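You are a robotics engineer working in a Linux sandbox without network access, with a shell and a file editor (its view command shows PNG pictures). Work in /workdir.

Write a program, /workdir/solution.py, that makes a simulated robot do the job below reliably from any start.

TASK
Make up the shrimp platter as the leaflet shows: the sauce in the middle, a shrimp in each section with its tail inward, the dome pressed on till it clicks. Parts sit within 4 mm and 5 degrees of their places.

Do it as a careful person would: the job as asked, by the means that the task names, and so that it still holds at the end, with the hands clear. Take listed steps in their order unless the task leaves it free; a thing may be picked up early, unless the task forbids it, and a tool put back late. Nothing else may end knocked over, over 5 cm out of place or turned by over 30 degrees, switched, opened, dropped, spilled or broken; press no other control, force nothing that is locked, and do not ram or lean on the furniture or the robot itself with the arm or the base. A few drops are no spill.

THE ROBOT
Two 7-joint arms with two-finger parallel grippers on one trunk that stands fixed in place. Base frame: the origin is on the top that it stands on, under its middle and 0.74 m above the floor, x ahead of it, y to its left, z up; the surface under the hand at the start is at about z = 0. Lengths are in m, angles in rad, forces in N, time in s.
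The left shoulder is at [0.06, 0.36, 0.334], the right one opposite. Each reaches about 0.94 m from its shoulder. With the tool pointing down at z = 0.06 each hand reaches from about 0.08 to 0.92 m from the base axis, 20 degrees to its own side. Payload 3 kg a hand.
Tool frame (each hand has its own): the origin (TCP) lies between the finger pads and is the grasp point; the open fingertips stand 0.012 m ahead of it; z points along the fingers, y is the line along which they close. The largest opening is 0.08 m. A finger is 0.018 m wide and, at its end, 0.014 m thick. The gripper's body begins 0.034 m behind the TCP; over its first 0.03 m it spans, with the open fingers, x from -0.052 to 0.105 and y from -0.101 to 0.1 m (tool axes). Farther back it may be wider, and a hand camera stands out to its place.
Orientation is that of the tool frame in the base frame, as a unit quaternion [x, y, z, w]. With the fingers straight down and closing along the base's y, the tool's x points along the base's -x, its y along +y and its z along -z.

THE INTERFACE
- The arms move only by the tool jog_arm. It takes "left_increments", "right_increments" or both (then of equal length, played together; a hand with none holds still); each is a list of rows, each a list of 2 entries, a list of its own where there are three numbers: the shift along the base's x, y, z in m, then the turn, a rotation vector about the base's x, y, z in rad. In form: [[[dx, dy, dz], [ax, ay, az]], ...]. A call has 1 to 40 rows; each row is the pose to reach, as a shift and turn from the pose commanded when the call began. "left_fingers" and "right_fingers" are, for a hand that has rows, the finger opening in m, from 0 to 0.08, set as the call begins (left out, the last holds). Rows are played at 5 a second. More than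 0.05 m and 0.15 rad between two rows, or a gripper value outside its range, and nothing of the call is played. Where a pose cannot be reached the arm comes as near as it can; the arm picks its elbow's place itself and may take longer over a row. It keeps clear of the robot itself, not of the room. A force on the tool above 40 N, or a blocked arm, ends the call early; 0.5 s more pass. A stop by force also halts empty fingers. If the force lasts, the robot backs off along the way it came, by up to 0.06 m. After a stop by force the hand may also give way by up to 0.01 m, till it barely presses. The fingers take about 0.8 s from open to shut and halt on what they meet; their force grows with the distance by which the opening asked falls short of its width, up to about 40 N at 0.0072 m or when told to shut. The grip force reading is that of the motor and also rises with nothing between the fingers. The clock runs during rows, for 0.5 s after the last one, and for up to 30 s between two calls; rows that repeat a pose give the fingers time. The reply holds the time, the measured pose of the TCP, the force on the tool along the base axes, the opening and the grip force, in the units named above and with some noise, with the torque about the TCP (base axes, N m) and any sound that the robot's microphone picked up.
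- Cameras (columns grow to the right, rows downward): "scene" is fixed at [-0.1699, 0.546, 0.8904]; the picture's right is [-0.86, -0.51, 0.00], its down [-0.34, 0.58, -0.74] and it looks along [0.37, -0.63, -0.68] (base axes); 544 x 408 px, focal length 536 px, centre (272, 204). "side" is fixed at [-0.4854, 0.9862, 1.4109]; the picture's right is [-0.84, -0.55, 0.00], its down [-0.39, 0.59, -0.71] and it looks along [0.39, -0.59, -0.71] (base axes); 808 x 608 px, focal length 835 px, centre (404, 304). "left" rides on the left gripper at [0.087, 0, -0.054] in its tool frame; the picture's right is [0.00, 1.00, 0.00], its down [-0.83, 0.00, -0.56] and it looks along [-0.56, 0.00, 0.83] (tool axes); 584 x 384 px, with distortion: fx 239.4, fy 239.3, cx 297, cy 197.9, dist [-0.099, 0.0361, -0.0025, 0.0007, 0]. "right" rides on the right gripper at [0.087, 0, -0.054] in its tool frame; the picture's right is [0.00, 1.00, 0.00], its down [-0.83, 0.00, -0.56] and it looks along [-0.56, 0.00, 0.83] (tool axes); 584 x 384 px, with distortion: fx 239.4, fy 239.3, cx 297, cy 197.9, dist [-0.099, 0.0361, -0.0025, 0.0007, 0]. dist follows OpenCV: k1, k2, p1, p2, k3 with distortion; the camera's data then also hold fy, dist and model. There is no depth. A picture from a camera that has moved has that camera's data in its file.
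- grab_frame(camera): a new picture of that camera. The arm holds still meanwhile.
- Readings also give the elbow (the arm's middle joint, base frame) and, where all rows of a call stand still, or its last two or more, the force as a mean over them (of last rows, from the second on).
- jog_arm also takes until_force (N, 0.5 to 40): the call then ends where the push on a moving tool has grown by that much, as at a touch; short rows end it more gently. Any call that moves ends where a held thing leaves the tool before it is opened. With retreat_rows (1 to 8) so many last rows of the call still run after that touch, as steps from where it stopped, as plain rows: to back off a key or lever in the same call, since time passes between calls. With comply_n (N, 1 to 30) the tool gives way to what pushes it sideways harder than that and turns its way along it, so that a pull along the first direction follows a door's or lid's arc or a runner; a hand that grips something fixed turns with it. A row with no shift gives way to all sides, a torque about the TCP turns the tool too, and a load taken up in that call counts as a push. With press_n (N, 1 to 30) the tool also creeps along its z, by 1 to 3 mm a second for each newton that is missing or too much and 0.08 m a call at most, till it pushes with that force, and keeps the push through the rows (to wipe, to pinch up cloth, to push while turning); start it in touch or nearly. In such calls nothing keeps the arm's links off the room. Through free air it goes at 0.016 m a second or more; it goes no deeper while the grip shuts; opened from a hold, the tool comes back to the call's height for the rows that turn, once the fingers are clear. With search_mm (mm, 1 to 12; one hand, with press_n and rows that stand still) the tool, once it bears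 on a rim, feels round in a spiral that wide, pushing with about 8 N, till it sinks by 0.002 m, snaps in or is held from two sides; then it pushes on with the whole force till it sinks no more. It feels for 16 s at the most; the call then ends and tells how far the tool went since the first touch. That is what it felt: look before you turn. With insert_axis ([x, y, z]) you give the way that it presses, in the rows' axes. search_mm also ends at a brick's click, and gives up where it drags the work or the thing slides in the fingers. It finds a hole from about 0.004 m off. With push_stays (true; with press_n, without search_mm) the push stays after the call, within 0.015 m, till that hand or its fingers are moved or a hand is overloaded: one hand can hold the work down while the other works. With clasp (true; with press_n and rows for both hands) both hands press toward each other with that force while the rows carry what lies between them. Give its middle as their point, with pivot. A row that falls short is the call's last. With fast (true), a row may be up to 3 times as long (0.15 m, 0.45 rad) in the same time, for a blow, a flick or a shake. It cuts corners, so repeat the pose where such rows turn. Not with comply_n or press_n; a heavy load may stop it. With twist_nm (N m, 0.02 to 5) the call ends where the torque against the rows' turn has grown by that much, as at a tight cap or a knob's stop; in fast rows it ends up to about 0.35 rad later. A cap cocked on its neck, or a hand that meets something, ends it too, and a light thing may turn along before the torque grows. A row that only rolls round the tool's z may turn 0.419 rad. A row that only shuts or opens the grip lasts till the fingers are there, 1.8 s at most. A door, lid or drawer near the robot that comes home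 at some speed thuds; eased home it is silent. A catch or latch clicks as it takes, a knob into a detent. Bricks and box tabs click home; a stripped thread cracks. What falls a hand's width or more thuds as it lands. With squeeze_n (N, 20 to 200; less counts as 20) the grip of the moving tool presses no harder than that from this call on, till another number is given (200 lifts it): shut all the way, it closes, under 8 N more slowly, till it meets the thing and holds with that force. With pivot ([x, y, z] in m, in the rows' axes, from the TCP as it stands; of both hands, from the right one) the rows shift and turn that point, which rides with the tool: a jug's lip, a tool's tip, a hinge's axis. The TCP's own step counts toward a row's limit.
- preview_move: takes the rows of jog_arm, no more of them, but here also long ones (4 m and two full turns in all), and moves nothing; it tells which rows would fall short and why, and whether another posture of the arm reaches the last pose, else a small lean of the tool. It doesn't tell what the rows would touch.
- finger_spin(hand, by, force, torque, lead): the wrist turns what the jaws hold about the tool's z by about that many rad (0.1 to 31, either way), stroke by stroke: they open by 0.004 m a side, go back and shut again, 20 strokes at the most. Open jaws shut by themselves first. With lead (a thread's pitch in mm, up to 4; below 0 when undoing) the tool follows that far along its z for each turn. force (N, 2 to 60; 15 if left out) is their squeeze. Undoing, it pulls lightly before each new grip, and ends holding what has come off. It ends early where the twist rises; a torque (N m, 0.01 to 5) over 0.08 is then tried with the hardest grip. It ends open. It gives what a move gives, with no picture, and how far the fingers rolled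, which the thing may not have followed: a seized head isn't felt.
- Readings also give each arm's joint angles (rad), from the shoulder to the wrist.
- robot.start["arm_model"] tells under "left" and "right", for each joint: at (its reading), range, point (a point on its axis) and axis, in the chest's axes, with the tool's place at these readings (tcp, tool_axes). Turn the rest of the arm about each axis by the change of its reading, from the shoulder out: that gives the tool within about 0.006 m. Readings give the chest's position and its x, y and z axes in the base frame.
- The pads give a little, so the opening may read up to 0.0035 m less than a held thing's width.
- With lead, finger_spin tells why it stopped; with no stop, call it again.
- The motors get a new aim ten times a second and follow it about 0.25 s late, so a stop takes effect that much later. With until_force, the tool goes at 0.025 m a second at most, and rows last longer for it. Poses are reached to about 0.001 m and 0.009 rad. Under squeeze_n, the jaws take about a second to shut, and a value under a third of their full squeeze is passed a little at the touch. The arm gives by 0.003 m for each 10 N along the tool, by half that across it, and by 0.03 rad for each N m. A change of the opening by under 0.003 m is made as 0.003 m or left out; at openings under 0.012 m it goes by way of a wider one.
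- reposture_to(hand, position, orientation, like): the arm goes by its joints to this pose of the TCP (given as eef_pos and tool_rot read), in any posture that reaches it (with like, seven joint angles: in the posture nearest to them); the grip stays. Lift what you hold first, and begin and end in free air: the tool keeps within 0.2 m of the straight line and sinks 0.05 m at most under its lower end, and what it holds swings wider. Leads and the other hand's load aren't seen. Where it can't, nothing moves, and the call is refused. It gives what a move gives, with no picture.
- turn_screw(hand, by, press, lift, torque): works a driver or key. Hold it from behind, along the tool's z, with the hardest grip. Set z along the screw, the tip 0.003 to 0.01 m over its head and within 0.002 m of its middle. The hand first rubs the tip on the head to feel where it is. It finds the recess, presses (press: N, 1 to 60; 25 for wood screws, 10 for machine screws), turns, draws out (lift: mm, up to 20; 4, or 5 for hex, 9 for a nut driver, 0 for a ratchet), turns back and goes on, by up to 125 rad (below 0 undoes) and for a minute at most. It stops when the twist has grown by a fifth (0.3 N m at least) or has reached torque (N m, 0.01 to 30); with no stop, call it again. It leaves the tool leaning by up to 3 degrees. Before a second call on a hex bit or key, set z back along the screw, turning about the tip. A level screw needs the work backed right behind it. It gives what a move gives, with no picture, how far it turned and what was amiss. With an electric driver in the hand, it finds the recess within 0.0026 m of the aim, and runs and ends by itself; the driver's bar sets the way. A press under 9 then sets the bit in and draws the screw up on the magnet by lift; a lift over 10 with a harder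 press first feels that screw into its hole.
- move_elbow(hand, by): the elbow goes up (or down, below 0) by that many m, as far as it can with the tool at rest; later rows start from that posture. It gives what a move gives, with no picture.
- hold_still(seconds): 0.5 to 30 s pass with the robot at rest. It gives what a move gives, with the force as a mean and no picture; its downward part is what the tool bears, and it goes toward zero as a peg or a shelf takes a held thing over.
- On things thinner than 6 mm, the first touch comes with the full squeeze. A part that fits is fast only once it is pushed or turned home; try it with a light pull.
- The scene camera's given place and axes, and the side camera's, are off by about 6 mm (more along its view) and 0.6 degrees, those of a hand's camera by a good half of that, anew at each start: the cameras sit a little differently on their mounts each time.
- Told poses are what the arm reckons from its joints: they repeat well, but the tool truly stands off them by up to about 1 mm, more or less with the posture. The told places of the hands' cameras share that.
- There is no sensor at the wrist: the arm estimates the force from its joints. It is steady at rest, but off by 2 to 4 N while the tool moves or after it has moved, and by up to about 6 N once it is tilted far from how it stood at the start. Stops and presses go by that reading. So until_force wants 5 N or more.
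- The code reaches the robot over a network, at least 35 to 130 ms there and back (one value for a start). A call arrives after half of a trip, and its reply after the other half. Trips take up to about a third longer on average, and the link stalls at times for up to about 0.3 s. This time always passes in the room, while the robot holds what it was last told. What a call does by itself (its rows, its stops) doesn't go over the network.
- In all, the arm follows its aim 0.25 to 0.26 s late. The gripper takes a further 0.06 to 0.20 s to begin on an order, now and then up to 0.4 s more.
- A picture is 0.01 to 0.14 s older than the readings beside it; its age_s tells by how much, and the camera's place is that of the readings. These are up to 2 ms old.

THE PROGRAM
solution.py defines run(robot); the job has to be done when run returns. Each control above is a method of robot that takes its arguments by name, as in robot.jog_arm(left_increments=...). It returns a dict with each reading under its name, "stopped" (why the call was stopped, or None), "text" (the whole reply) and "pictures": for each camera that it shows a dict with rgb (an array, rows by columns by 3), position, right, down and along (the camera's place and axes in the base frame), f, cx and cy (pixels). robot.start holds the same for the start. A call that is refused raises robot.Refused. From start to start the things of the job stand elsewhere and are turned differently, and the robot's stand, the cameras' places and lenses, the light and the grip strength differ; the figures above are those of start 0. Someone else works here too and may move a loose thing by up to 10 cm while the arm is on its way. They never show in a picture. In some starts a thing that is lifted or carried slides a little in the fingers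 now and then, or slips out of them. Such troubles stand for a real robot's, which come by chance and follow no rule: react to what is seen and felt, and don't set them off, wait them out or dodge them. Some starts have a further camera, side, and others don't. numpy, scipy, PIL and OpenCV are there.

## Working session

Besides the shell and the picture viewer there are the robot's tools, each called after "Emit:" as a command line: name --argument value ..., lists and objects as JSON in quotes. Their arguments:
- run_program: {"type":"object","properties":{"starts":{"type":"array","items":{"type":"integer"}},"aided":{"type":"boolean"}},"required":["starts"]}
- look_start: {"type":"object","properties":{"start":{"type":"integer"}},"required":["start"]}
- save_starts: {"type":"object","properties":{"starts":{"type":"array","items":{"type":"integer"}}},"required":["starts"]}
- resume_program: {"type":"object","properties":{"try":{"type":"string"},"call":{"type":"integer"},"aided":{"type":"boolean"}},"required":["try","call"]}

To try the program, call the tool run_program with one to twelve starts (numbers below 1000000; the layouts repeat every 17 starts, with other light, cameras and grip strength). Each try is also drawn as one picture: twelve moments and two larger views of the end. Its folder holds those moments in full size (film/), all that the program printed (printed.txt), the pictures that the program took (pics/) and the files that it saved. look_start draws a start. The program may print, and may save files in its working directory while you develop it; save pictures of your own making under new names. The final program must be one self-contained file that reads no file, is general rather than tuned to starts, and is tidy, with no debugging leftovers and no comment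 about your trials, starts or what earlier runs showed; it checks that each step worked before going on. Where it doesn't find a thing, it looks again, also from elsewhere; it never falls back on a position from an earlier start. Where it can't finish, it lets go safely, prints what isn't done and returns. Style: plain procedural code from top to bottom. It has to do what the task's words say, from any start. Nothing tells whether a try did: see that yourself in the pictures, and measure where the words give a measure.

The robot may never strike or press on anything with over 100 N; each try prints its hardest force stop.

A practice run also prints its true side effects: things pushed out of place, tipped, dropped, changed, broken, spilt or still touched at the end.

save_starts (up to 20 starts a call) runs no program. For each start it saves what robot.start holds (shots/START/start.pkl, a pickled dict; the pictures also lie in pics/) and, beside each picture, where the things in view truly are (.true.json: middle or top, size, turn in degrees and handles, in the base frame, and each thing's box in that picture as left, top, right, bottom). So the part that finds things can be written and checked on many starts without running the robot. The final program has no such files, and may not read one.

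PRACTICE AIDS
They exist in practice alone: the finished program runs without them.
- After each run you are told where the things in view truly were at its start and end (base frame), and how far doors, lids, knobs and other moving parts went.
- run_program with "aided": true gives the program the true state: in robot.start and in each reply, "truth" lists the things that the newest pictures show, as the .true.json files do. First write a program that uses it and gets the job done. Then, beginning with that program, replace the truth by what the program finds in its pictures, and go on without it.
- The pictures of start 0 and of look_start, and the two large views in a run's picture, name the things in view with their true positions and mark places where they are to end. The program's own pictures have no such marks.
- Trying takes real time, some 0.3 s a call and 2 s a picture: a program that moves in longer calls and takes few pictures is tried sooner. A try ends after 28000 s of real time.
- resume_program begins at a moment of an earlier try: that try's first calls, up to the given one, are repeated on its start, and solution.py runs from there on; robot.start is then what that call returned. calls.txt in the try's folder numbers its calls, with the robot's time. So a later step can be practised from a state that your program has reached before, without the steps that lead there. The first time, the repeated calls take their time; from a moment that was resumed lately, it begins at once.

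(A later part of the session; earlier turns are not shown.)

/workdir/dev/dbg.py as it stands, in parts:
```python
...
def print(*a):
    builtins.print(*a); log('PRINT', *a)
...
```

```bash
cd /workdir/dev; W=150 ./lg 027_start9 0 1400 "choose\|PRINT\|STOP\|SHORT\|found\|REACH" | cut -c1-140 | awk 'NR<=75'
```

```text
[46] found 8 upturned 0 platter (0.367 0.280 0.000 y0.3) board [355. -7.] [250. 282.] mount [ 1.7 0.9 5.8 -5.4 -2.7 -1.9] [-1.2 -0.5 3.3 0.9
[46] choose sauce cup (0.258 -0.098 0.006 y0.0) right place [ 0. 0. 21.5] op 76 dir -140 pitch 0 cost 0.0 rise 0.0 [ 0.9 -0.1 0. 2.9 0. 0.3 
[77] CH (0.346 -0.002 0.005 y-20.0) right place op 30 dir 95 pitch 0 cost 0.9 rise 1.5 [ 0.9 0.2 0. 2.5 -0. 0.4 1.2]
[104] CH (0.330 -0.140 0.005 y-170.0) left place op 27 dir 95 pitch 0 follow 0.30 cost 2.2 rise 1.2 [ 1. 0.4 0.1 2.2 0. 0.4 -1.8]
[112] CH (0.329 -0.135 0.008 y-170.5 l38.2) left place op 27 dir 95 pitch 0 follow 0.30 cost 8.6 rise 1.8 [ 1.4 0.6 -0.3 1.8 -0. 1. -1.7]
[127] CH (0.330 -0.134 0.009 y-170.1 l38.5) left place op 27 dir -85 pitch 0 follow 0.30 cost 7.8 rise 0.4 [ 1.5 0.6 -0.3 1.8 -0. 1. 1.4]
[141] STOP reposture_to stopped (left hand): the held thing left the tool
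[141] PRINT stopped (left hand): the held thing left the tool
[194] PRINT the dome is not where it was seen
[235] found 8 upturned 2 platter (0.367 0.281 0.000 y0.3) board [357. -9.] [254. 278.] mount [ 1.8 0.9 5.8 -6. -2.5 -1.4] [-1.2 -0.8 3.1 0.1
[235] CH (0.500 -0.004 0.005 y10.0) left fetch [-3.5 -7. 7. ] op 30 dir 85 pitch 0 cost 0.9 rise 1.5 [ 0.7 0.5 0. 2.1 -0. 0.6 0.8]
[239] CH (0.497 -0.004 0.008 y-176.7) left place op 30 dir -85 pitch 0 cost 0.0 rise 0.0 [ 0.7 0.5 -0. 2.1 0. 0.6 0.8]
[266] CH (0.320 -0.154 0.005 y-150.0) left turn [18. 14. 7.] op 31 dir 0 pitch 20 cost 3.7 rise 0.0 [ 1.1 0.7 0. 1.6 0. 1.2 -3.1]
[271] CH (0.320 -0.162 0.006 y-138.8 l25.9) left turn [18. 14. 7.] op 31 dir 0 pitch 20 cost 3.7 rise 0.0 [ 0.6 0.5 0.5 2.1 0. 0.5 -3. ]
[284] CH (0.319 -0.158 0.003 y-142.4 l24.9) right turn [18. 14. 7.] op 31 dir 0 pitch 20 cost 3.7 rise 0.0 [ 0.6 -0. -0. 2.8 -0.1 0.5 -1.5]
[299] CH (0.319 -0.159 0.002 y-140.2 l24.3) left turn [18. 14. 7.] op 31 dir 0 pitch 25 cost 4.1 rise 0.0 [ 0.7 0.6 0.4 2. 0. 0.7 -3.1]
[314] CH (0.318 -0.158 0.002 y-141.9 l24.9) right turn [18. 14. 7.] op 31 dir 0 pitch 20 cost 3.7 rise 0.0 [ 0.4 -0. 0.2 2.8 -0.1 0.5 -1.5]
[329] PRINT the shrimp could not be gripped
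[379] found 8 upturned 1 platter (0.367 0.280 0.000 y0.0) board [357. -9.] [254. 278.] mount [ 1.7 0.8 5.9 -5.8 -2.6 -2.2] [-1.3 -0.4 3.2 1.
[379] CH (0.478 -0.106 0.005 y-80.0) right place op 27 dir 95 pitch 0 follow 0.30 cost 2.2 rise 1.2 [ 0.7 0.3 -0.1 2.5 0. 0.3 1.9]
[410] CH (0.198 0.068 0.005 y-180.0) right place op 30 dir -85 pitch 0 cost 0.0 rise 0.0 [ 1.3 0.2 -0. 2.6 0. 0.4 1.2]
[414] CH (0.198 0.068 0.004 y174.3 l13.0) right place op 30 dir -85 pitch 0 cost 0.0 rise 0.0 [ 1.9 0.2 -0.6 2.7 -0.3 0.2 1.7]
[441] CH (0.502 0.104 0.005 y70.0) right fetch [ 19. -10. 7.] op 32 dir 30 pitch 0 cost 5.0 rise 0.0 [ 0.8 0.7 -0. 1.8 0. 0.7 0.6]
[445] CH (0.498 0.102 0.006 y77.2 l18.3) right fetch [ 18. -11. 7.] op 31 dir 15 pitch 24 cost 7.0 rise 0.0 [ 0.9 0.6 -0.1 1.9 -0. 0.6 0.8]
[473] CH (0.340 0.000 0.008 y-46.8) right place op 30 dir -85 pitch 0 cost 0.0 rise 0.0 [ 0.9 0.2 0. 2.5 -0. 0.4 -1.5]
[499] CH (0.124 0.000 0.005 y-10.0) right place op 30 dir -85 pitch 0 cost 0.0 rise 0.0 [ 1.3 0.1 0.1 2.8 -0. 0.3 -1.6]
[530] CH (0.472 -0.226 0.005 y10.0) right place op 30 dir 95 pitch 0 cost 0.0 rise 0.0 [ 0.3 0.2 0. 2.6 -0. 0.3 0.1]
[561] CH (0.318 -0.154 0.005 y-140.0) left turn [18. 14. 7.] op 31 dir 0 pitch 20 cost 3.7 rise 0.0 [ 1. 0.7 0.1 1.6 -0. 1.1 -2.9]
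[569] CH (0.319 -0.159 0.004 y-136.3 l27.0) left turn [18. 14. 7.] op 31 dir 0 pitch 20 cost 3.9 rise 0.0 [ 0.6 0.5 0.5 2.1 0. 0.5 -3. ]
[582] CH (0.320 -0.160 0.005 y-140.5 l24.9) left fetch [19. 4. 7.] op 35 dir 120 pitch 0 cost 5.5 rise 0.0 [ 0.6 0.5 0.4 2.4 0. -0.1 -0.9]
[606] CH (0.340 0.000 0.008 y-29.6) right turn [18. 14. 7.] op 31 dir 0 pitch 20 cost 0.5 rise 1.4 [ 1. 0.4 -0.1 2.1 -0. 0.9 -3.3]
[613] CH (0.339 0.002 0.006 y-39.9 l12.5) left fetch [-3.5 -7. 7. ] op 30 dir 85 pitch -8 follow 0.00 cost 1.8 rise 1.5 [ 1. 0.2 -0.1 2.6 0.
[635] CH (0.340 0.000 0.008 y-29.5) right turn [18. 14. 7.] op 31 dir 0 pitch 20 cost 0.5 rise 1.4 [ 1. 0.4 -0.1 2.1 -0. 0.9 -3.3]
[642] CH (0.340 0.000 0.006 y-29.6 l12.4) left fetch [-3.5 -7. 7. ] op 30 dir 85 pitch -8 follow 0.00 cost 1.9 rise 1.5 [ 1.1 0.2 -0.1 2.6 -
[664] CH (0.340 0.000 0.008 y-25.1) right turn [18. 14. 7.] op 31 dir 0 pitch 20 cost 0.5 rise 1.4 [ 1.1 0.4 -0.2 2.1 -0. 0.9 -3.3]
[671] CH (0.341 0.000 0.006 y-26.5 l12.4) right fetch [-3.5 -7. 7. ] op 30 dir -95 pitch 8 follow 0.00 cost 1.6 rise 1.1 [ 1.2 0.2 -0.2 2.6 
[693] CH (0.340 0.000 0.008 y43.4) left turn [18. 14. 7.] op 31 dir 0 pitch 20 cost 0.5 rise 1.4 [ 1. 0.2 -0.1 2.9 0. -0.2 0.1]
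[700] CH (0.341 -0.001 0.006 y41.0 l12.7) left fetch [-3.5 -7. 7. ] op 30 dir -95 pitch 8 follow 0.00 cost 1.6 rise 1.1 [ 1.2 0.2 -0.2 2.5 -
[722] CH (0.340 0.000 0.008 y-17.9) left turn [18. 14. 7.] op 31 dir 0 pitch 20 cost 0.5 rise 1.4 [-0.3 0.4 1. 2.6 0. 0.2 -1.3]
[727] CH (0.339 0.000 0.006 y-21.0 l11.9) left fetch [-3.5 -7. 7. ] op 30 dir -95 pitch 8 follow 0.00 cost 1.5 rise 0.8 [ 1. 0.2 -0.1 2.6 -0
[747] CH (0.340 0.000 0.008 y-16.6) left turn [18. 14. 7.] op 31 dir 0 pitch 20 cost 0.5 rise 1.4 [-0.3 0.4 1. 2.7 0. 0.1 -1.3]
[752] CH (0.339 -0.000 0.006 y-16.8 l12.1) left fetch [-3.5 -7. 7. ] op 30 dir 85 pitch -8 follow 0.00 cost 1.6 rise 1.0 [ 1.1 0.2 -0.1 2.6 
[772] CH (0.340 0.000 0.008 y-39.7) right turn [18. 14. 7.] op 31 dir 0 pitch 20 cost 0.5 rise 1.4 [ 0.9 0.4 -0. 2.1 0. 0.9 -3.1]
[779] CH (0.340 -0.001 0.006 y-42.3 l11.8) right fetch [-3.5 -7. 7. ] op 30 dir -95 pitch 8 follow 0.00 cost 1.7 rise 1.3 [ 1.2 0.2 -0.2 2.6
[801] CH (0.340 0.000 0.008 y39.1) left turn [18. 14. 7.] op 31 dir 0 pitch 20 cost 0.5 rise 1.4 [ 0.8 0.2 0. 2.8 0. -0.2 -0. ]
[808] CH (0.342 -0.001 0.006 y35.4 l12.2) left fetch [-3.5 -7. 7. ] op 30 dir 85 pitch -8 follow 0.00 cost 1.6 rise 1.2 [ 1.2 0.2 -0.2 2.5 -
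[838] CH (0.340 0.000 0.008 y133.8) right turn [18. 14. 7.] op 31 dir 0 pitch 20 cost 0.5 rise 1.4 [ 1.4 0.2 -0.4 2.8 0.1 -0.2 0.2]
[845] CH (0.339 0.001 0.006 y132.1 l12.5) left fetch [-3.5 -7. 7. ] op 30 dir -95 pitch 0 follow 0.00 cost 2.0 rise 2.9 [ 0.9 0.3 0. 2.3 -0.
[869] CH (0.340 0.000 0.008 y60.1) left turn [18. 14. 7.] op 31 dir 0 pitch 20 cost 0.5 rise 1.4 [ 1.7 0.2 -0.8 2.8 -0. -0.2 0.5]
[874] CH (0.341 -0.000 0.006 y55.2 l12.7) left fetch [-3.5 -7. 7. ] op 30 dir -95 pitch 8 follow 0.00 cost 1.9 rise 1.5 [ 1.1 0.2 -0.2 2.5 -
[896] CH (0.340 0.000 0.008 y-23.4) left turn [18. 14. 7.] op 31 dir 0 pitch 20 cost 0.5 rise 1.4 [-0.3 0.4 1. 2.6 -0. 0.2 -1.4]
[901] CH (0.339 -0.001 0.006 y-27.0 l12.1) left fetch [-3.5 -7. 7. ] op 30 dir -95 pitch 8 cost 2.0 rise 2.3 [ 0.9 0.2 0. 2.6 0. 0.3 -2.8]
[921] CH (0.340 0.000 0.008 y-38.9) left turn [18. 14. 7.] op 31 dir 0 pitch 20 cost 0.5 rise 1.4 [-0.2 0.4 0.9 2.5 0. 0.4 -1.6]
[926] CH (0.339 -0.001 0.006 y-39.1 l12.2) left fetch [-3.5 -7. 7. ] op 30 dir -95 pitch 8 follow 0.00 cost 1.5 rise 0.9 [ 1. 0.2 -0. 2.6 -0
[946] CH (0.340 0.000 0.008 y-53.3) right turn [18. 14. 7.] op 31 dir 0 pitch 20 cost 0.5 rise 1.4 [ 0.7 0.4 0.2 2.2 -0. 0.9 -2.9]
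[953] CH (0.340 -0.001 0.006 y-52.6 l11.9) right fetch [-3.5 -7. 7. ] op 30 dir -95 pitch 8 cost 2.0 rise 2.2 [ 1.1 0.2 -0.1 2.5 -0. 0.5 -1.
[976] CH (0.340 0.000 0.008 y56.1) left turn [18. 14. 7.] op 31 dir 0 pitch 20 cost 0.5 rise 1.4 [ 1.6 0.2 -0.6 2.9 0.1 -0.2 0.4]
[983] CH (0.341 0.000 0.006 y52.3 l12.8) right fetch [-3.5 -7. 7. ] op 30 dir 85 pitch -8 follow 0.00 cost 1.6 rise 1.1 [ 0.9 0.2 -0. 2.6 -0
[1005] CH (0.340 0.000 0.008 y53.4) right turn [18. 14. 7.] op 31 dir 0 pitch 20 cost 0.5 rise 1.4 [ 2. 0.4 -0.8 2.4 -0. 0.5 1.8]
[1010] CH (0.340 0.001 0.006 y50.1 l12.9) left fetch [-3.5 -7. 7. ] op 30 dir 85 pitch -8 follow 0.00 cost 1.9 rise 1.5 [ 1.2 0.2 -0.2 2.5 -
[1036] CH (0.340 0.000 0.008 y-27.3) right turn [18. 14. 7.] op 31 dir 0 pitch 20 cost 0.5 rise 1.4 [ 1.1 0.4 -0.2 2.1 0. 0.9 -3.3]
[1043] CH (0.339 0.000 0.006 y-33.2 l12.4) right fetch [18. 11. 7.] op 31 dir -15 pitch 0 follow 0.00 cost 6.8 rise 0.0 [ 0.9 0.2 0. 2.5 -0.
[1073] CH (0.340 0.000 0.008 y55.1) right turn [18. 14. 7.] op 31 dir 0 pitch 20 cost 0.5 rise 1.4 [ 2. 0.4 -0.8 2.5 -0.1 0.5 1.8]
[1078] CH (0.341 -0.000 0.004 y56.6 l12.8) left fetch [-3.5 -7. 7. ] op 30 dir 85 pitch -8 follow 0.00 cost 2.9 rise 3.0 [ 1.2 0.2 -0.3 2.5 
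[1105] PRINT the shrimps do not come to lie in their places
[1151] found 8 upturned 1 platter (0.367 0.281 0.000 y0.0) board [357. -8.] [278. 252.] mount [ 1.8 1. 5.9 -5.3 -2.4 -1.8] [-1.2 -0.5 3.3 0.
[1151] CH (0.338 0.002 0.005 y-50.0) left fetch [-3.5 -7. 7. ] op 30 dir 85 pitch 0 cost 0.9 rise 1.5 [ 1. 0.2 -0. 2.6 0. 0.4 -0. ]
[1155] CH (0.339 -0.001 0.007 y-51.9 l10.5) left fetch [-3.5 -7. 7. ] op 30 dir 85 pitch -8 follow 0.00 cost 0.9 rise 0.2 [ 0.9 0.2 0. 2.6 0
[1166] CH (0.339 -0.001 0.007 y-52.2 l11.0) left fetch [-3.5 -7. 7. ] op 30 dir 85 pitch 0 follow 0.00 cost 0.9 rise 1.3 [ 0.8 0.2 0.1 2.7 0
[1187] CH (0.340 0.000 0.008 y60.1) left turn [18. 14. 7.] op 31 dir 0 pitch 20 cost 0.5 rise 1.4 [ 1.7 0.2 -0.8 2.8 -0. -0.2 0.5]
[1192] CH (0.343 -0.000 0.005 y58.0 l12.9) right fetch [-3.5 -7. 7. ] op 30 dir 85 pitch 0 follow 0.00 cost 2.5 rise 3.5 [ 0.8 0.2 0.1 2.7 -
[1220] CH (0.340 0.000 0.008 y-152.9) left turn [18. 14. 7.] op 31 dir 0 pitch 20 cost 0.5 rise 1.4 [ 1.1 0.4 -0.1 2.2 0. 0.9 -3.3]
[1227] CH (0.336 0.004 0.005 y-157.5 l12.1) left fetch [-3.5 -7. 7. ] op 30 dir 85 pitch -8 follow 0.00 cost 2.2 rise 2.1 [ 0.7 0.2 0.2 2.6 
[1252] CH (0.340 0.000 0.008 y-23.3) right turn [18. 14. 7.] op 31 dir 0 pitch 20 cost 0.5 rise 1.4 [ 1.1 0.4 -0.2 2.1 -0. 0.9 -3.4]
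[1259] CH (0.339 -0.002 0.005 y-26.6 l12.9) right fetch [18. 14. 7.] op 31 dir 0 pitch 0 follow 0.00 cost 7.1 rise 0.0 [ 0.9 0.3 -0.1 2.4 -0
```

```bash
cd /workdir/dev; ls ../runs/027_start9 | grep -v pkl; W=150 ./lg 027_start9 104 142 "locate\|feel\|fingers\|STOP" ; echo; W=150 ./lg 027_start9 266 605 "locate shrimp\|feel\|fingers" | awk -F'[][]' '$2<330 || $2>560' | cut -c1-125; grep -h "fingers" ../runs/027_start9/log.txt | awk '{print $(NF-1)}' | sort -n | uniq -c | tail -8
```

```text
calls.txt
film
film.png
log.txt
pics
printed.txt
solution.py
[104] LS [18] (0.453 0.283 0.007 y-2.1) moved 3.4 share 0.89 err [-0.7 0.8 0. ] yaw -0.1 REL [-0.4 0.6] -2.4
[112] LS [19] (0.329 -0.135 0.008 y-170.5 l38.2) moved 6.0 share 0.92 err [-1.7 1. -0.4] yaw 1.5 tilt 36 
[117] LS [20] (0.330 -0.134 0.009 y-170.1 l39.1) moved 1.5 share 0.97 err [-0.9 1.4 0.7] yaw 1.9 tilt 36 
[117] LS [19, 20] (0.330 -0.134 0.009 y-170.0 l38.6) moved 0.4 share 0.95 
[120] LS [21] (0.330 -0.134 0.009 y-170.2 l39.4) moved 0.3 share 0.93 err [-0.9 1.3 0.9] yaw 1.8 tilt 36 
[120] LS [19, 20, 21] (0.330 -0.134 0.009 y-170.1 l38.5) moved 0.2 share 0.95 
[124] feel 2.5 [-0.7 0.2 -2.4] z 21.8 F [ 0.4 0.9 -0.9]
[125] fingers 16.5 -> 17.6 6 N
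[126] fingers 27.0 -> 26.8 0 N
[132] LS [22] (0.329 -0.134 0.009 y-169.1 l38.4) moved 0.9 share 0.92 err [-0.5 2. 0.1] yaw 1.9 tilt 39 
[135] LS [23] (0.330 -0.133 0.009 y-169.1 l39.3) moved 0.7 share 0.93 err [ 0. 2. -0.3] yaw 1.9 tilt 39 
[135] LS [22, 23] (0.330 -0.134 0.009 y-168.9 l38.9) moved 0.2 share 0.93 
[138] feel 1.9 [-0.5 -0.5 -1.7] z 21.5 F [-0.7 -0.2 1.9]
[139] fingers 16.5 -> 18.5 15 N
[141] STOP reposture_to stopped (left hand): the held thing left the tool

[266] LS [50] (0.425 0.343 0.007 y46.8) moved 3.7 share 0.98 err [-0.8 -0.2 0. ] yaw -0.2 REL [-1.2 1.1] 1.6
[271] locate shrimpUP pic [51] (0.320 -0.162 0.006 y-138.8 l25.9) moved 9.0 share 0.69 err [ 0.9 -1.4 4.7] yaw 0.0 tilt 156 
[276] locate shrimpUP pic [52] (0.318 -0.157 0.001 y-142.5 l24.0) moved 7.4 share 0.82 err [-1.1 3.4 -0.2] yaw 0.0 tilt 156 
[276] locate shrimpUP pic [51, 52] (0.319 -0.159 0.003 y-142.1 l25.5) moved 2.6 share 0.74 
[279] locate shrimpUP pic [53] (0.318 -0.158 0.002 y-141.3 l24.7) moved 1.2 share 0.75 err [-0.5 2.8 0.8] yaw 0.0 tilt 156 
[279] locate shrimpUP pic [51, 52, 53] (0.319 -0.158 0.003 y-142.4 l24.9) moved 0.9 share 0.72 
[283] feel 6.8 [-0.3 0.2 -6.7] z 33.4 F [ 0.1 -0.3 -1.9]
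[291] locate shrimpUP pic [54] (0.318 -0.159 0.000 y-140.6 l23.6) moved 2.5 share 0.82 err [-0.7 2. -0.8] yaw 0.0 tilt 156 
[294] locate shrimpUP pic [55] (0.319 -0.160 0.002 y-139.8 l24.3) moved 2.1 share 0.81 err [0. 1.1 0.9] yaw 0.0 tilt 156 
[294] locate shrimpUP pic [54, 55] (0.319 -0.159 0.002 y-140.2 l24.3) moved 0.8 share 0.81 
[298] feel 7.9 [-0.3 0.3 -8.1] z 33.5 F [-0.4 1.1 1.5]
[306] locate shrimpUP pic [56] (0.317 -0.157 0.001 y-141.3 l24.4) moved 2.8 share 0.79 err [-1.9 3.8 -0.6] yaw 0.0 tilt 156 
[309] locate shrimpUP pic [57] (0.318 -0.157 0.002 y-142.7 l25.9) moved 1.3 share 0.73 err [-1. 3.6 0.3] yaw 0.0 tilt 156 
[309] locate shrimpUP pic [56, 57] (0.318 -0.158 0.002 y-141.9 l24.9) moved 0.3 share 0.76 
[313] feel 8.5 [ 0.8 -0. -8.5] z 34.0 F [-1.2 -0.9 -1.3]
[321] locate shrimpUP pic [58] (0.319 -0.160 0.003 y-139.9 l23.9) moved 2.4 share 0.82 err [0.3 1.2 1.4] yaw 0.0 tilt 156 
[324] locate shrimpUP pic [59] (0.319 -0.160 0.003 y-139.2 l24.5) moved 0.6 share 0.75 err [0.4 0.7 1.6] yaw 0.0 tilt 156 
[324] locate shrimpUP pic [58, 59] (0.319 -0.159 0.002 y-139.6 l24.5) moved 1.3 share 0.79 
[328] feel 6.8 [ 0.2 -0.4 -6.7] z 32.4 F [1.7 0.2 0.9]
[561] LS [94] (0.364 0.367 0.007 y87.3) moved 3.1 share 0.94 err [-0.1 -0.1 0. ] yaw -0.7 REL [0.5 0.4] -2.7
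[569] locate shrimpUP pic [95] (0.319 -0.159 0.004 y-136.3 l27.0) moved 5.6 share 0.82 err [-0.1 2.2 2.7] yaw 0.0 tilt 157 
[574] locate shrimpUP pic [96] (0.318 -0.158 0.001 y-141.7 l24.2) moved 3.3 share 0.77 err [-0.9 3.1 -0.1] yaw 0.0 tilt 157 
[574] locate shrimpUP pic [95, 96] (0.320 -0.160 0.005 y-140.3 l26.1) moved 4.4 share 0.69 
[577] locate shrimpUP pic [97] (0.318 -0.158 0.002 y-140.4 l24.1) moved 3.5 share 0.77 err [-0.6 2.8 0.8] yaw 0.0 tilt 157 
[577] locate shrimpUP pic [95, 96, 97] (0.320 -0.160 0.005 y-140.5 l24.9) moved 3.5 share 0.75 
[581] feel 3.8 [ 0.3 0.5 -3.9] z 32.8 F [-0.5 0.8 -0.3]
[587] locate shrimpUP pic [98] (0.318 -0.160 0.003 y-140.4 l23.8) moved 2.9 share 0.79 err [-0.7 -0.6 1.3] yaw 0.0 tilt 156 
[590] locate shrimpUP pic [99] (0.318 -0.160 0.003 y-140.0 l23.7) moved 0.2 share 0.81 err [-0.6 -0.5 1.4] yaw 0.0 tilt 156 
[590] locate shrimpUP pic [98, 99] (0.318 -0.160 0.003 y-140.0 l23.6) moved 0.1 share 0.80 
[593] feel 0.7 [0.3 0.4 0.4] z 22.3 F [ 0.3 -0.6 -1. ]
[594] fingers 23.5 -> 23.5 1 N
[595] fingers 20.4 -> 22.0 8 N
[604] feel 0.6 [ 0.2 -0.3 -0.5] z 26.1 F [-0.4 -1. -1.8]
[605] fingers 35.0 -> 35.0 0 N
      3 15
      4 19
      4 20
      2 21
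      8 22
      5 23
      3 24
      3 25
```

```bash
cd /workdir/dev; for r in 027_start9 027_start7 027_start3 027_start12 027_start2 022_start4 022_start1; do echo $r $(grep -h "fingers \(1\|2[0-3]\)" ../runs/$r/log.txt | awk '{printf "%s ", $(NF-1)}'); done; W=150 ./lg 027_start9 1000 1400 "choose\|feel\|fingers [12][0-9].[1-9]\|fingers 1\|PRINT\|STOP" | cut -c1-110 | tail -52; grep -h feel ../runs/027_start9/log.txt | awk '$3>2.5' | cut -c1-80
```

```text
027_start9 11 6 15 20 21 23 12 20 15 22 14 1 8 21 19 19 22 22 20 19 25 23 24 23 15 19 23 24 8 20 25 22 23 24 7 22 22 22 0 8 22
027_start7 16 16 15 15 15 5 14 15 14 14 5 14 15 24
027_start3 16 17 10 12 18 19 10 4 15 17 17 25
027_start12 11 16 15 6 16 11 12 16 11 15 11 26
027_start2 18 18 17 19 15 16 16 13 18 12 31
022_start4 18 12 15 16 18 15 18 19 7 15 8 20 21 18 36
022_start1 12 4 12 10 10 9 12 9 12 12 10 10 12 4 13 11 11 13 22
[1073] CH (0.340 0.000 0.008 y55.1) right turn [18. 14. 7.] op 31 dir 0 pitch 20 cost 0.5 rise 1.4 [ 2. 0.4 -0
[1078] CH (0.341 -0.000 0.004 y56.6 l12.8) left fetch [-3.5 -7. 7. ] op 30 dir 85 pitch -8 follow 0.00 cost 2.
[1093] feel 0.7 [-0.6 0.4 0.1] z 22.6 F [-0.5 0.3 -1.4]
[1094] fingers 16.5 -> 19.8 25 N
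[1103] feel 0.6 [-0.5 0.3 0.1] z 27.5 F [-0.9 1. -1.9]
[1105] PRINT the shrimps do not come to lie in their places
[1151] CH (0.338 0.002 0.005 y-50.0) left fetch [-3.5 -7. 7. ] op 30 dir 85 pitch 0 cost 0.9 rise 1.5 [ 1. 0.2
[1155] CH (0.339 -0.001 0.007 y-51.9 l10.5) left fetch [-3.5 -7. 7. ] op 30 dir 85 pitch -8 follow 0.00 cost 0
[1165] feel 14.1 [ -0.5 0.2 -15.1] z 37.6 F [-0.8 -0.5 -1.2]
[1166] CH (0.339 -0.001 0.007 y-52.2 l11.0) left fetch [-3.5 -7. 7. ] op 30 dir 85 pitch 0 follow 0.00 cost 0.
[1175] feel 0.9 [0.6 0.6 0.4] z 23.1 F [-0.1 0.2 -1.5]
[1176] fingers 16.5 -> 19.8 22 N
[1185] feel 0.3 [ 0.1 -0.1 0.3] z 28.0 F [-0.3 0.7 -0.8]
[1187] CH (0.340 0.000 0.008 y60.1) left turn [18. 14. 7.] op 31 dir 0 pitch 20 cost 0.5 rise 1.4 [ 1.7 0.2 -0
[1192] CH (0.343 -0.000 0.005 y58.0 l12.9) right fetch [-3.5 -7. 7. ] op 30 dir 85 pitch 0 follow 0.00 cost 2.
[1206] feel 0.9 [ 0.7 -0.1 -0.4] z 23.9 F [0.1 0.2 2. ]
[1207] fingers 16.5 -> 19.8 23 N
[1218] feel 0.4 [-0. 0.3 -0.2] z 29.3 F [0. 0.3 1.4]
[1220] CH (0.340 0.000 0.008 y-152.9) left turn [18. 14. 7.] op 31 dir 0 pitch 20 cost 0.5 rise 1.4 [ 1.1 0.4 
[1227] CH (0.336 0.004 0.005 y-157.5 l12.1) left fetch [-3.5 -7. 7. ] op 30 dir 85 pitch -8 follow 0.00 cost 2
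[1238] feel 0.8 [-0.5 0.4 -0.5] z 23.6 F [ 0.4 0.1 -1.1]
[1239] fingers 16.5 -> 19.8 24 N
[1250] feel 0.9 [-0.1 0.8 -0.4] z 27.5 F [0.2 1.8 0.6]
[1252] CH (0.340 0.000 0.008 y-23.3) right turn [18. 14. 7.] op 31 dir 0 pitch 20 cost 0.5 rise 1.4 [ 1.1 0.4 
[1259] CH (0.339 -0.002 0.005 y-26.6 l12.9) right fetch [18. 14. 7.] op 31 dir 0 pitch 0 follow 0.00 cost 7.1 
[1269] feel 0.6 [ 0.5 0.1 -0.3] z 23.9 F [-0.3 0.5 3. ]
[1270] fingers 17.5 -> 18.5 7 N
[1271] fingers 14.4 -> 17.4 22 N
[1287] feel 1.0 [-0.2 0.6 -0.8] z 28.4 F [-0.7 1.1 2.9]
[1289] CH (0.340 0.000 0.008 y78.5) right turn [18. 14. 7.] op 31 dir 0 pitch 20 cost 0.5 rise 1.4 [ 2.1 0.4 -
[1294] CH (0.344 0.001 0.004 y80.3 l13.0) right fetch [-3.5 -7. 7. ] op 30 dir 85 pitch -8 follow 0.00 cost 3.
[1305] feel 1.0 [1. 0.1 0.2] z 22.4 F [0.3 0.4 2.9]
[1306] fingers 16.5 -> 19.8 22 N
[1312] feel 0.1 [ 0.1 -0.1 -0.1] z 27.8 F [0.1 0. 2.5]
[1314] CH (0.340 0.000 0.008 y41.2) left turn [18. 14. 7.] op 31 dir 0 pitch 20 cost 0.5 rise 1.4 [ 0.9 0.2 -0
[1322] CH (0.343 -0.003 0.004 y36.2 l12.8) right fetch [-3.5 -7. 7. ] op 30 dir 85 pitch -8 follow 0.00 cost 2
[1335] feel 0.7 [-0.5 0.4 0.2] z 22.4 F [0.5 0. 1.9]
[1336] fingers 16.5 -> 19.8 22 N
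[1342] feel 0.9 [-0.1 -0.2 -0.9] z 27.5 F [0.6 0.4 2.5]
[1344] CH (0.340 0.000 0.008 y57.4) right turn [18. 14. 7.] op 31 dir 0 pitch 20 cost 0.5 rise 1.4 [ 2. 0.4 -0
[1349] CH (0.344 -0.001 0.004 y52.7 l13.2) right fetch [18. 11. 7.] op 31 dir -15 pitch 0 follow 0.00 cost 6.9
[1360] feel 0.4 [ 0. -0.4 0.2] z 24.4 F [ 0.1 -0.6 3.4]
[1361] STOP jog_arm stopped in row 2 (right hand): the held thing left the tool
[1362] fingers 17.5 -> 17.4 0 N
[1363] fingers 14.4 -> 15.4 8 N
[1364] fingers 11.3 -> 14.5 22 N
[1370] feel 0.5 [0.3 0.1 0.4] z 25.7 F [-0.3 -0.3 2.9]
[1372] CH (0.340 0.000 0.008 y86.6) right turn [18. 14. 7.] op 31 dir 0 pitch 20 cost 0.5 rise 1.4 [ 2.1 0.4 -
[1377] PRINT no hand can get at the shrimp
[1378] PRINT Not done: 1 of the sections lack a shrimp that lies right; the dome is not pressed home
[1378] PRINT VERDICT cup 2.2 z25 0.7/0/0 1.6/-2/0 2.3/2/0 1.2/-2/0 0.7/-2/0 198.7/178/168 1.6/-1/0 1.9/-1/0 do
[1378] PRINT calls 1378 pics 186 time 2120 cpu 143
[146]  feel 5.0 [-0.  -0.  -5.8] z 25.4 F [ 0.1  0.7 -2.7]
[283]  feel 6.8 [-0.3  0.2 -6.7] z 33.4 F [ 0.1 -0.3 -1.9]
[298]  feel 7.9 [-0.3  0.3 -8.1] z 33.5 F [-0.4  1.1  1.5]
[313]  feel 8.5 [ 0.8 -0.  -8.5] z 34.0 F [-1.2 -0.9 -1.3]
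[328]  feel 6.8 [ 0.2 -0.4 -6.7] z 32.4 F [1.7 0.2 0.9]
[581]  feel 3.8 [ 0.3  0.5 -3.9] z 32.8 F [-0.5  0.8 -0.3]
[1165]  feel 14.1 [ -0.5   0.2 -15.1] z 37.6 F [-0.8 -0.5 -1.2]
```

```bash
cd /workdir/dev; grep -h "fingers \(1\|2[0-3]\)" ../runs/027_start9/log.txt | awk '{printf "%s%s ", $1, $(NF-1)}'; echo; wc -l ../runs/027_start9/calls.txt; printf 'def run(robot):\n    robot.hold_still(seconds=0.5)\n' > ../solution.py
```

```text
[88]11 [125]6 [139]15 [249]20 [394]21 [426]23 [455]12 [456]20 [485]15 [511]22 [541]14 [594]1 [595]8 [627]21 [656]19 [683]19 [712]22 [739]22 [764]20 [791]19 [820]25 [859]23 [886]24 [913]23 [938]15 [965]19 [997]23 [1026]24 [1054]8 [1055]20 [1094]25 [1176]22 [1207]23 [1239]24 [1270]7 [1271]22 [1306]22 [1336]22 [1362]0 [1363]8 [1364]22 
1378 ../runs/027_start9/calls.txt
```

Emit:
resume_program --try "027_start9" --call 600

```text
start 9: the program ran to its end; ended at 925 s after 1 calls; force stops 0; side effects: ring shrimp is still touched; picture: runs/028_start9/film.png
truly, at the start (base frame, m): blue shrimp platter middle [0.368, 0.28, 0.012], turned -90.0 degrees; cocktail sauce cup middle [0.259, -0.101, 0.026], turned 178.0 degrees; cooked shrimp middle [0.197, 0.066, 0.012], turned 173.0 degrees; cooked shrimp middle [0.474, -0.23, 0.008], turned 9.0 degrees; cooked shrimp middle [0.497, -0.005, 0.016], turned -177.0 degrees; cooked shrimp middle [0.345, -0.003, 0.016], turned -17.0 degrees; cooked shrimp middle [0.502, 0.102, 0.015], turned 76.0 degrees; cooked shrimp middle [0.331, -0.141, 0.015], turned -172.0 degrees; cooked shrimp middle [0.124, -0.002, 0.008], turned -10.0 degrees; cooked shrimp middle [0.477, -0.108, 0.016], turned -87.0 degrees; clear platter dome middle [0.272, 0.613, 0.042], turned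 -106.0 degrees; shrimp platter leaflet middle [0.64, -0.109, 0.133], turned -90.0 degrees; blue cutting board middle [0.358, -0.01, 0.004], turned -90.0 degrees
truly, at the end (base frame, m): blue shrimp platter middle [0.368, 0.28, 0.012], turned -90.0 degrees; cocktail sauce cup middle [0.366, 0.281, 0.025], turned 43.0 degrees; cooked shrimp middle [0.37, 0.194, 0.015], turned -90.0 degrees; cooked shrimp middle [0.365, 0.368, 0.015], turned 88.0 degrees; cooked shrimp middle [0.426, 0.344, 0.015], turned 47.0 degrees; cooked shrimp middle [0.454, 0.283, 0.015], turned -2.0 degrees; cooked shrimp middle [0.308, 0.218, 0.015], turned -137.0 degrees; cooked shrimp middle [0.333, -0.021, 0.058], turned -62.0 degrees; cooked shrimp middle [0.28, 0.279, 0.015], turned 179.0 degrees; cooked shrimp middle [0.431, 0.222, 0.015], turned -46.0 degrees; clear platter dome middle [0.272, 0.613, 0.042], turned -106.0 degrees; blue cutting board middle [0.358, -0.01, 0.004], turned -90.0 degrees; chicken piece middle [0.367, -0.21, 0.02], turned -97.0 degrees; celery piece middle [0.304, -0.212, 0.017], turned -75.0 degrees; sausage piece middle [0.245, -0.21, 0.02], turned -106.0 degrees; chicken piece middle [0.367, -0.271, 0.02], turned -70.0 degrees
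truly, parts that move: third window sash turns from 0 (shut) to 80 (open) degrees: 0 at the start, 0 to 0 on the way, 0 at the end
```

Emit:
resume_program --try "027_start9" --call 1040

```text
start 9: the program ran to its end; ended at 1616 s after 1 calls; force stops 0; side effects: none; picture: runs/029_start9/film.png
truly, at the start (base frame, m): blue shrimp platter middle [0.368, 0.28, 0.012], turned -90.0 degrees; cocktail sauce cup middle [0.259, -0.101, 0.026], turned 178.0 degrees; cooked shrimp middle [0.197, 0.066, 0.012], turned 173.0 degrees; cooked shrimp middle [0.474, -0.23, 0.008], turned 9.0 degrees; cooked shrimp middle [0.497, -0.005, 0.016], turned -177.0 degrees; cooked shrimp middle [0.345, -0.003, 0.016], turned -17.0 degrees; cooked shrimp middle [0.502, 0.102, 0.015], turned 76.0 degrees; cooked shrimp middle [0.331, -0.141, 0.015], turned -172.0 degrees; cooked shrimp middle [0.124, -0.002, 0.008], turned -10.0 degrees; cooked shrimp middle [0.477, -0.108, 0.016], turned -87.0 degrees; clear platter dome middle [0.272, 0.613, 0.042], turned -106.0 degrees; shrimp platter leaflet middle [0.64, -0.109, 0.133], turned -90.0 degrees; blue cutting board middle [0.358, -0.01, 0.004], turned -90.0 degrees
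truly, at the end (base frame, m): blue shrimp platter middle [0.368, 0.28, 0.012], turned -90.0 degrees; cocktail sauce cup middle [0.366, 0.281, 0.025], turned 43.0 degrees; cooked shrimp middle [0.37, 0.194, 0.015], turned -90.0 degrees; cooked shrimp middle [0.365, 0.368, 0.015], turned 88.0 degrees; cooked shrimp middle [0.426, 0.344, 0.015], turned 47.0 degrees; cooked shrimp middle [0.454, 0.283, 0.015], turned -2.0 degrees; cooked shrimp middle [0.308, 0.218, 0.015], turned -137.0 degrees; cooked shrimp middle [0.339, 0.0, 0.013], turned -29.0 degrees; cooked shrimp middle [0.28, 0.279, 0.015], turned 179.0 degrees; cooked shrimp middle [0.431, 0.222, 0.015], turned -46.0 degrees; clear platter dome middle [0.272, 0.613, 0.042], turned -106.0 degrees; blue cutting board middle [0.358, -0.01, 0.004], turned -90.0 degrees; chicken piece middle [0.367, -0.21, 0.02], turned -97.0 degrees; celery piece middle [0.304, -0.212, 0.017], turned -75.0 degrees; sausage piece middle [0.245, -0.21, 0.02], turned -106.0 degrees; shrimp platter leaflet middle [0.64, -0.109, 0.133], turned -90.0 degrees
```

```bash
cd /workdir/dev; cat > ../solution.py <<'EOF'
def run(robot):
    still = [[[0, 0, 0], [0, 0, 0]]] * 4
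    for o in (0.0172,):
        r = robot.jog_arm(left_increments=still, left_fingers=o)
        print(o, r['left_finger_gap'], r['left_gripper_force'], r.get('heard'))
EOF
```

```text
(no output)
```

Emit:
resume_program --try "027_start9" --call 600

```text
start 9: the program ran to its end; ended at 925 s after 1 calls; force stops 0; side effects: ring shrimp is still touched; picture: runs/030_start9/film.png
truly, at the start (base frame, m): blue shrimp platter middle [0.368, 0.28, 0.012], turned -90.0 degrees; cocktail sauce cup middle [0.259, -0.101, 0.026], turned 178.0 degrees; cooked shrimp middle [0.197, 0.066, 0.012], turned 173.0 degrees; cooked shrimp middle [0.474, -0.23, 0.008], turned 9.0 degrees; cooked shrimp middle [0.497, -0.005, 0.016], turned -177.0 degrees; cooked shrimp middle [0.345, -0.003, 0.016], turned -17.0 degrees; cooked shrimp middle [0.502, 0.102, 0.015], turned 76.0 degrees; cooked shrimp middle [0.331, -0.141, 0.015], turned -172.0 degrees; cooked shrimp middle [0.124, -0.002, 0.008], turned -10.0 degrees; cooked shrimp middle [0.477, -0.108, 0.016], turned -87.0 degrees; clear platter dome middle [0.272, 0.613, 0.042], turned -106.0 degrees; shrimp platter leaflet middle [0.64, -0.109, 0.133], turned -90.0 degrees; blue cutting board middle [0.358, -0.01, 0.004], turned -90.0 degrees
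truly, at the end (base frame, m): blue shrimp platter middle [0.368, 0.28, 0.012], turned -90.0 degrees; cocktail sauce cup middle [0.366, 0.281, 0.025], turned 43.0 degrees; cooked shrimp middle [0.37, 0.194, 0.015], turned -90.0 degrees; cooked shrimp middle [0.365, 0.368, 0.015], turned 88.0 degrees; cooked shrimp middle [0.426, 0.344, 0.015], turned 47.0 degrees; cooked shrimp middle [0.454, 0.283, 0.015], turned -2.0 degrees; cooked shrimp middle [0.308, 0.218, 0.015], turned -137.0 degrees; cooked shrimp middle [0.333, -0.021, 0.058], turned -63.0 degrees; cooked shrimp middle [0.28, 0.279, 0.015], turned 179.0 degrees; cooked shrimp middle [0.431, 0.222, 0.015], turned -46.0 degrees; clear platter dome middle [0.272, 0.613, 0.042], turned -106.0 degrees; blue cutting board middle [0.358, -0.01, 0.004], turned -90.0 degrees; chicken piece middle [0.367, -0.21, 0.02], turned -97.0 degrees; celery piece middle [0.304, -0.212, 0.017], turned -75.0 degrees; sausage piece middle [0.245, -0.21, 0.02], turned -106.0 degrees; chicken piece middle [0.367, -0.271, 0.02], turned -70.0 degrees
0.0172 0.0202 21.1 None
```

```bash
cd /workdir/dev; cat > ../solution.py <<'EOF'
def run(robot):
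    still = [[[0, 0, 0], [0, 0, 0]]] * 4
    for o in (0.0155,):
        r = robot.jog_arm(left_increments=still, left_fingers=o)
        print(o, r['left_finger_gap'], r['left_gripper_force'], r.get('heard'))
EOF
```

```text
(no output)
```

Emit:
resume_program --try "027_start9" --call 600

```text
start 9: the program ran to its end; ended at 925 s after 1 calls; force stops 0; side effects: ring shrimp broken; ring shrimp is still touched; picture: runs/031_start9/film.png
truly, at the start (base frame, m): blue shrimp platter middle [0.368, 0.28, 0.012], turned -90.0 degrees; cocktail sauce cup middle [0.259, -0.101, 0.026], turned 178.0 degrees; cooked shrimp middle [0.197, 0.066, 0.012], turned 173.0 degrees; cooked shrimp middle [0.474, -0.23, 0.008], turned 9.0 degrees; cooked shrimp middle [0.497, -0.005, 0.016], turned -177.0 degrees; cooked shrimp middle [0.345, -0.003, 0.016], turned -17.0 degrees; cooked shrimp middle [0.502, 0.102, 0.015], turned 76.0 degrees; cooked shrimp middle [0.331, -0.141, 0.015], turned -172.0 degrees; cooked shrimp middle [0.124, -0.002, 0.008], turned -10.0 degrees; cooked shrimp middle [0.477, -0.108, 0.016], turned -87.0 degrees; clear platter dome middle [0.272, 0.613, 0.042], turned -106.0 degrees; shrimp platter leaflet middle [0.64, -0.109, 0.133], turned -90.0 degrees; blue cutting board middle [0.358, -0.01, 0.004], turned -90.0 degrees
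truly, at the end (base frame, m): blue shrimp platter middle [0.368, 0.28, 0.012], turned -90.0 degrees; cocktail sauce cup middle [0.366, 0.281, 0.025], turned 43.0 degrees; cooked shrimp middle [0.37, 0.194, 0.015], turned -90.0 degrees; cooked shrimp middle [0.365, 0.368, 0.015], turned 88.0 degrees; cooked shrimp middle [0.426, 0.344, 0.015], turned 47.0 degrees; cooked shrimp middle [0.454, 0.283, 0.015], turned -2.0 degrees; cooked shrimp middle [0.308, 0.218, 0.015], turned -137.0 degrees; cooked shrimp middle [0.333, -0.021, 0.058], turned -64.0 degrees; cooked shrimp middle [0.28, 0.279, 0.015], turned 179.0 degrees; cooked shrimp middle [0.431, 0.222, 0.015], turned -46.0 degrees; clear platter dome middle [0.272, 0.613, 0.042], turned -106.0 degrees; blue cutting board middle [0.358, -0.01, 0.004], turned -90.0 degrees; chicken piece middle [0.367, -0.21, 0.02], turned -97.0 degrees; celery piece middle [0.304, -0.212, 0.017], turned -75.0 degrees; sausage piece middle [0.245, -0.21, 0.02], turned -106.0 degrees; chicken piece middle [0.367, -0.271, 0.02], turned -70.0 degrees
0.0155 0.0191 21.9 None
```

```bash
cd /workdir/dev; for r in 027_start7 027_start9 027_start3; do for n in $(grep "PRINT the dome is not where\|PRINT no free" ../runs/$r/log.txt | awk -F'[][]' '{print $2}'); do echo "== $r $n"; W=170 ./lg $r $((n-12)) $n "choose\|locate\|PRINT\|survey\|REF\|way" | tail -5; done; done; grep -h "fingers 51" ../runs/02[27]*/log.txt | cut -c1-50 | tr '\n' ' '
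```

```text
== 027_start7 474
[468] locate dome pic [69] (0.412 0.483 0.000 y0.0) moved 14.5 share 0.69 err [-0.3 0.7 0. ] yaw 0.0 
[468] choose dome (0.412 0.483 0.000 y0.0) left place [ 0. 0. 71.] op 56 dir 30 pitch 0 cost 0.0 rise 0.0 [-0.3 -0.1 -0.1 2.8 -0. 0.5 -1.4]
[471] locate dome pic [70] (0.412 0.483 0.000 y0.0) moved 0.3 share 0.66 err [-0.5 0.4 0. ] yaw 0.0 
[474] locate dome pic [71] (0.412 0.483 0.000 y0.0) moved 0.0 share 0.53 err [-0.5 0.4 0. ] yaw 0.0 
[474] PRINT the dome is not where it was seen
== 027_start7 533
[525] LS [78, 79, 80, 81, 82, 83] (0.262 0.072 0.007 y-137.4) moved 2.6 share 0.97 REL [-0.7 -0.3] -1.7
[525] choose dome (0.414 0.482 0.000 y0.0) left place [ 0. 0. 71.] op 56 dir 90 pitch 0 cost 0.0 rise 0.0 [-0.2 -0.1 -0.1 2.8 -0. 0.5 -0.3]
[530] locate dome pic [84] (0.412 0.482 0.000 y0.0) moved 1.7 share 0.74 err [-0.6 -0.4 0. ] yaw 0.0 
[533] locate dome pic [85] (0.412 0.482 0.000 y0.0) moved 0.0 share 0.62 err [-0.6 -0.4 0. ] yaw 0.0 
[533] PRINT the dome is not where it was seen
== 027_start9 194
[194] locate sauce cup pic [30, 31, 32, 33, 34] (0.366 0.282 0.008 y0.0 l0.8) moved 2.4 share 0.98 REL [-1.4 1.1] 0.0
[194] locate dome pic [30, 31, 32, 33, 34] (0.368 0.288 0.028 y0.0) moved 0.0 share 0.28 REL [0.8 7. ] 0.0
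[194] PRINT the dome is not where it was seen
== 027_start3 270
[267] LS [40] (0.209 0.262 0.007 y134.7) moved 4.3 share 0.98 err [1.6 1.5 0. ] yaw -0.3 REL [-0.1 -0.8] 1.4
[267] CH (0.038 -0.186 0.005 y170.0) left fetch [ 18. -11. 7.] op 31 dir -165 pitch 0 cost 5.0 rise 0.0 [-0.2 -1.2 1.8 2.2 1.4 1.2 -0.6]
[270] PRINT no free way for the arm
== 027_start3 324
[324] LS [47, 48, 49, 50, 51, 52] (0.208 0.140 0.007 y-137.8) moved 2.4 share 0.96 REL [-0.7 0.7] -0.8
[324] LS [47, 48, 49, 50, 51, 52] (0.356 0.200 0.007 y-2.5) moved 2.7 share 0.94 REL [0.1 0.7] -0.5
[324] LS [47, 48, 49, 50, 51, 52] (0.209 0.261 0.007 y135.0) moved 2.7 share 0.97 REL [-0.7 0.2] 2.0
[324] CH (0.038 -0.186 0.005 y170.0) left fetch [ 19. -10. 7.] op 32 dir -150 pitch 0 cost 5.0 rise 0.0 [-0.2 -1.1 1.8 2.2 1.3 1.1 -0.4]
[324] PRINT no free way for the arm
[57]  fingers 51.0 -> 55.3  12 N [65]  fingers 51.0 -> 55.0  23 N [62]  fingers 51.0 -> 55.5  15 N [70]  fingers 51.0 -> 55.4  17 N [61]  fingers 51.0 -> 55.0  20 N [64]  fingers 51.0 -> 55.1  22 N [62]  fingers 51.0 -> 55.5  16 N [60]  fingers 51.0 -> 54.8  25 N 
```

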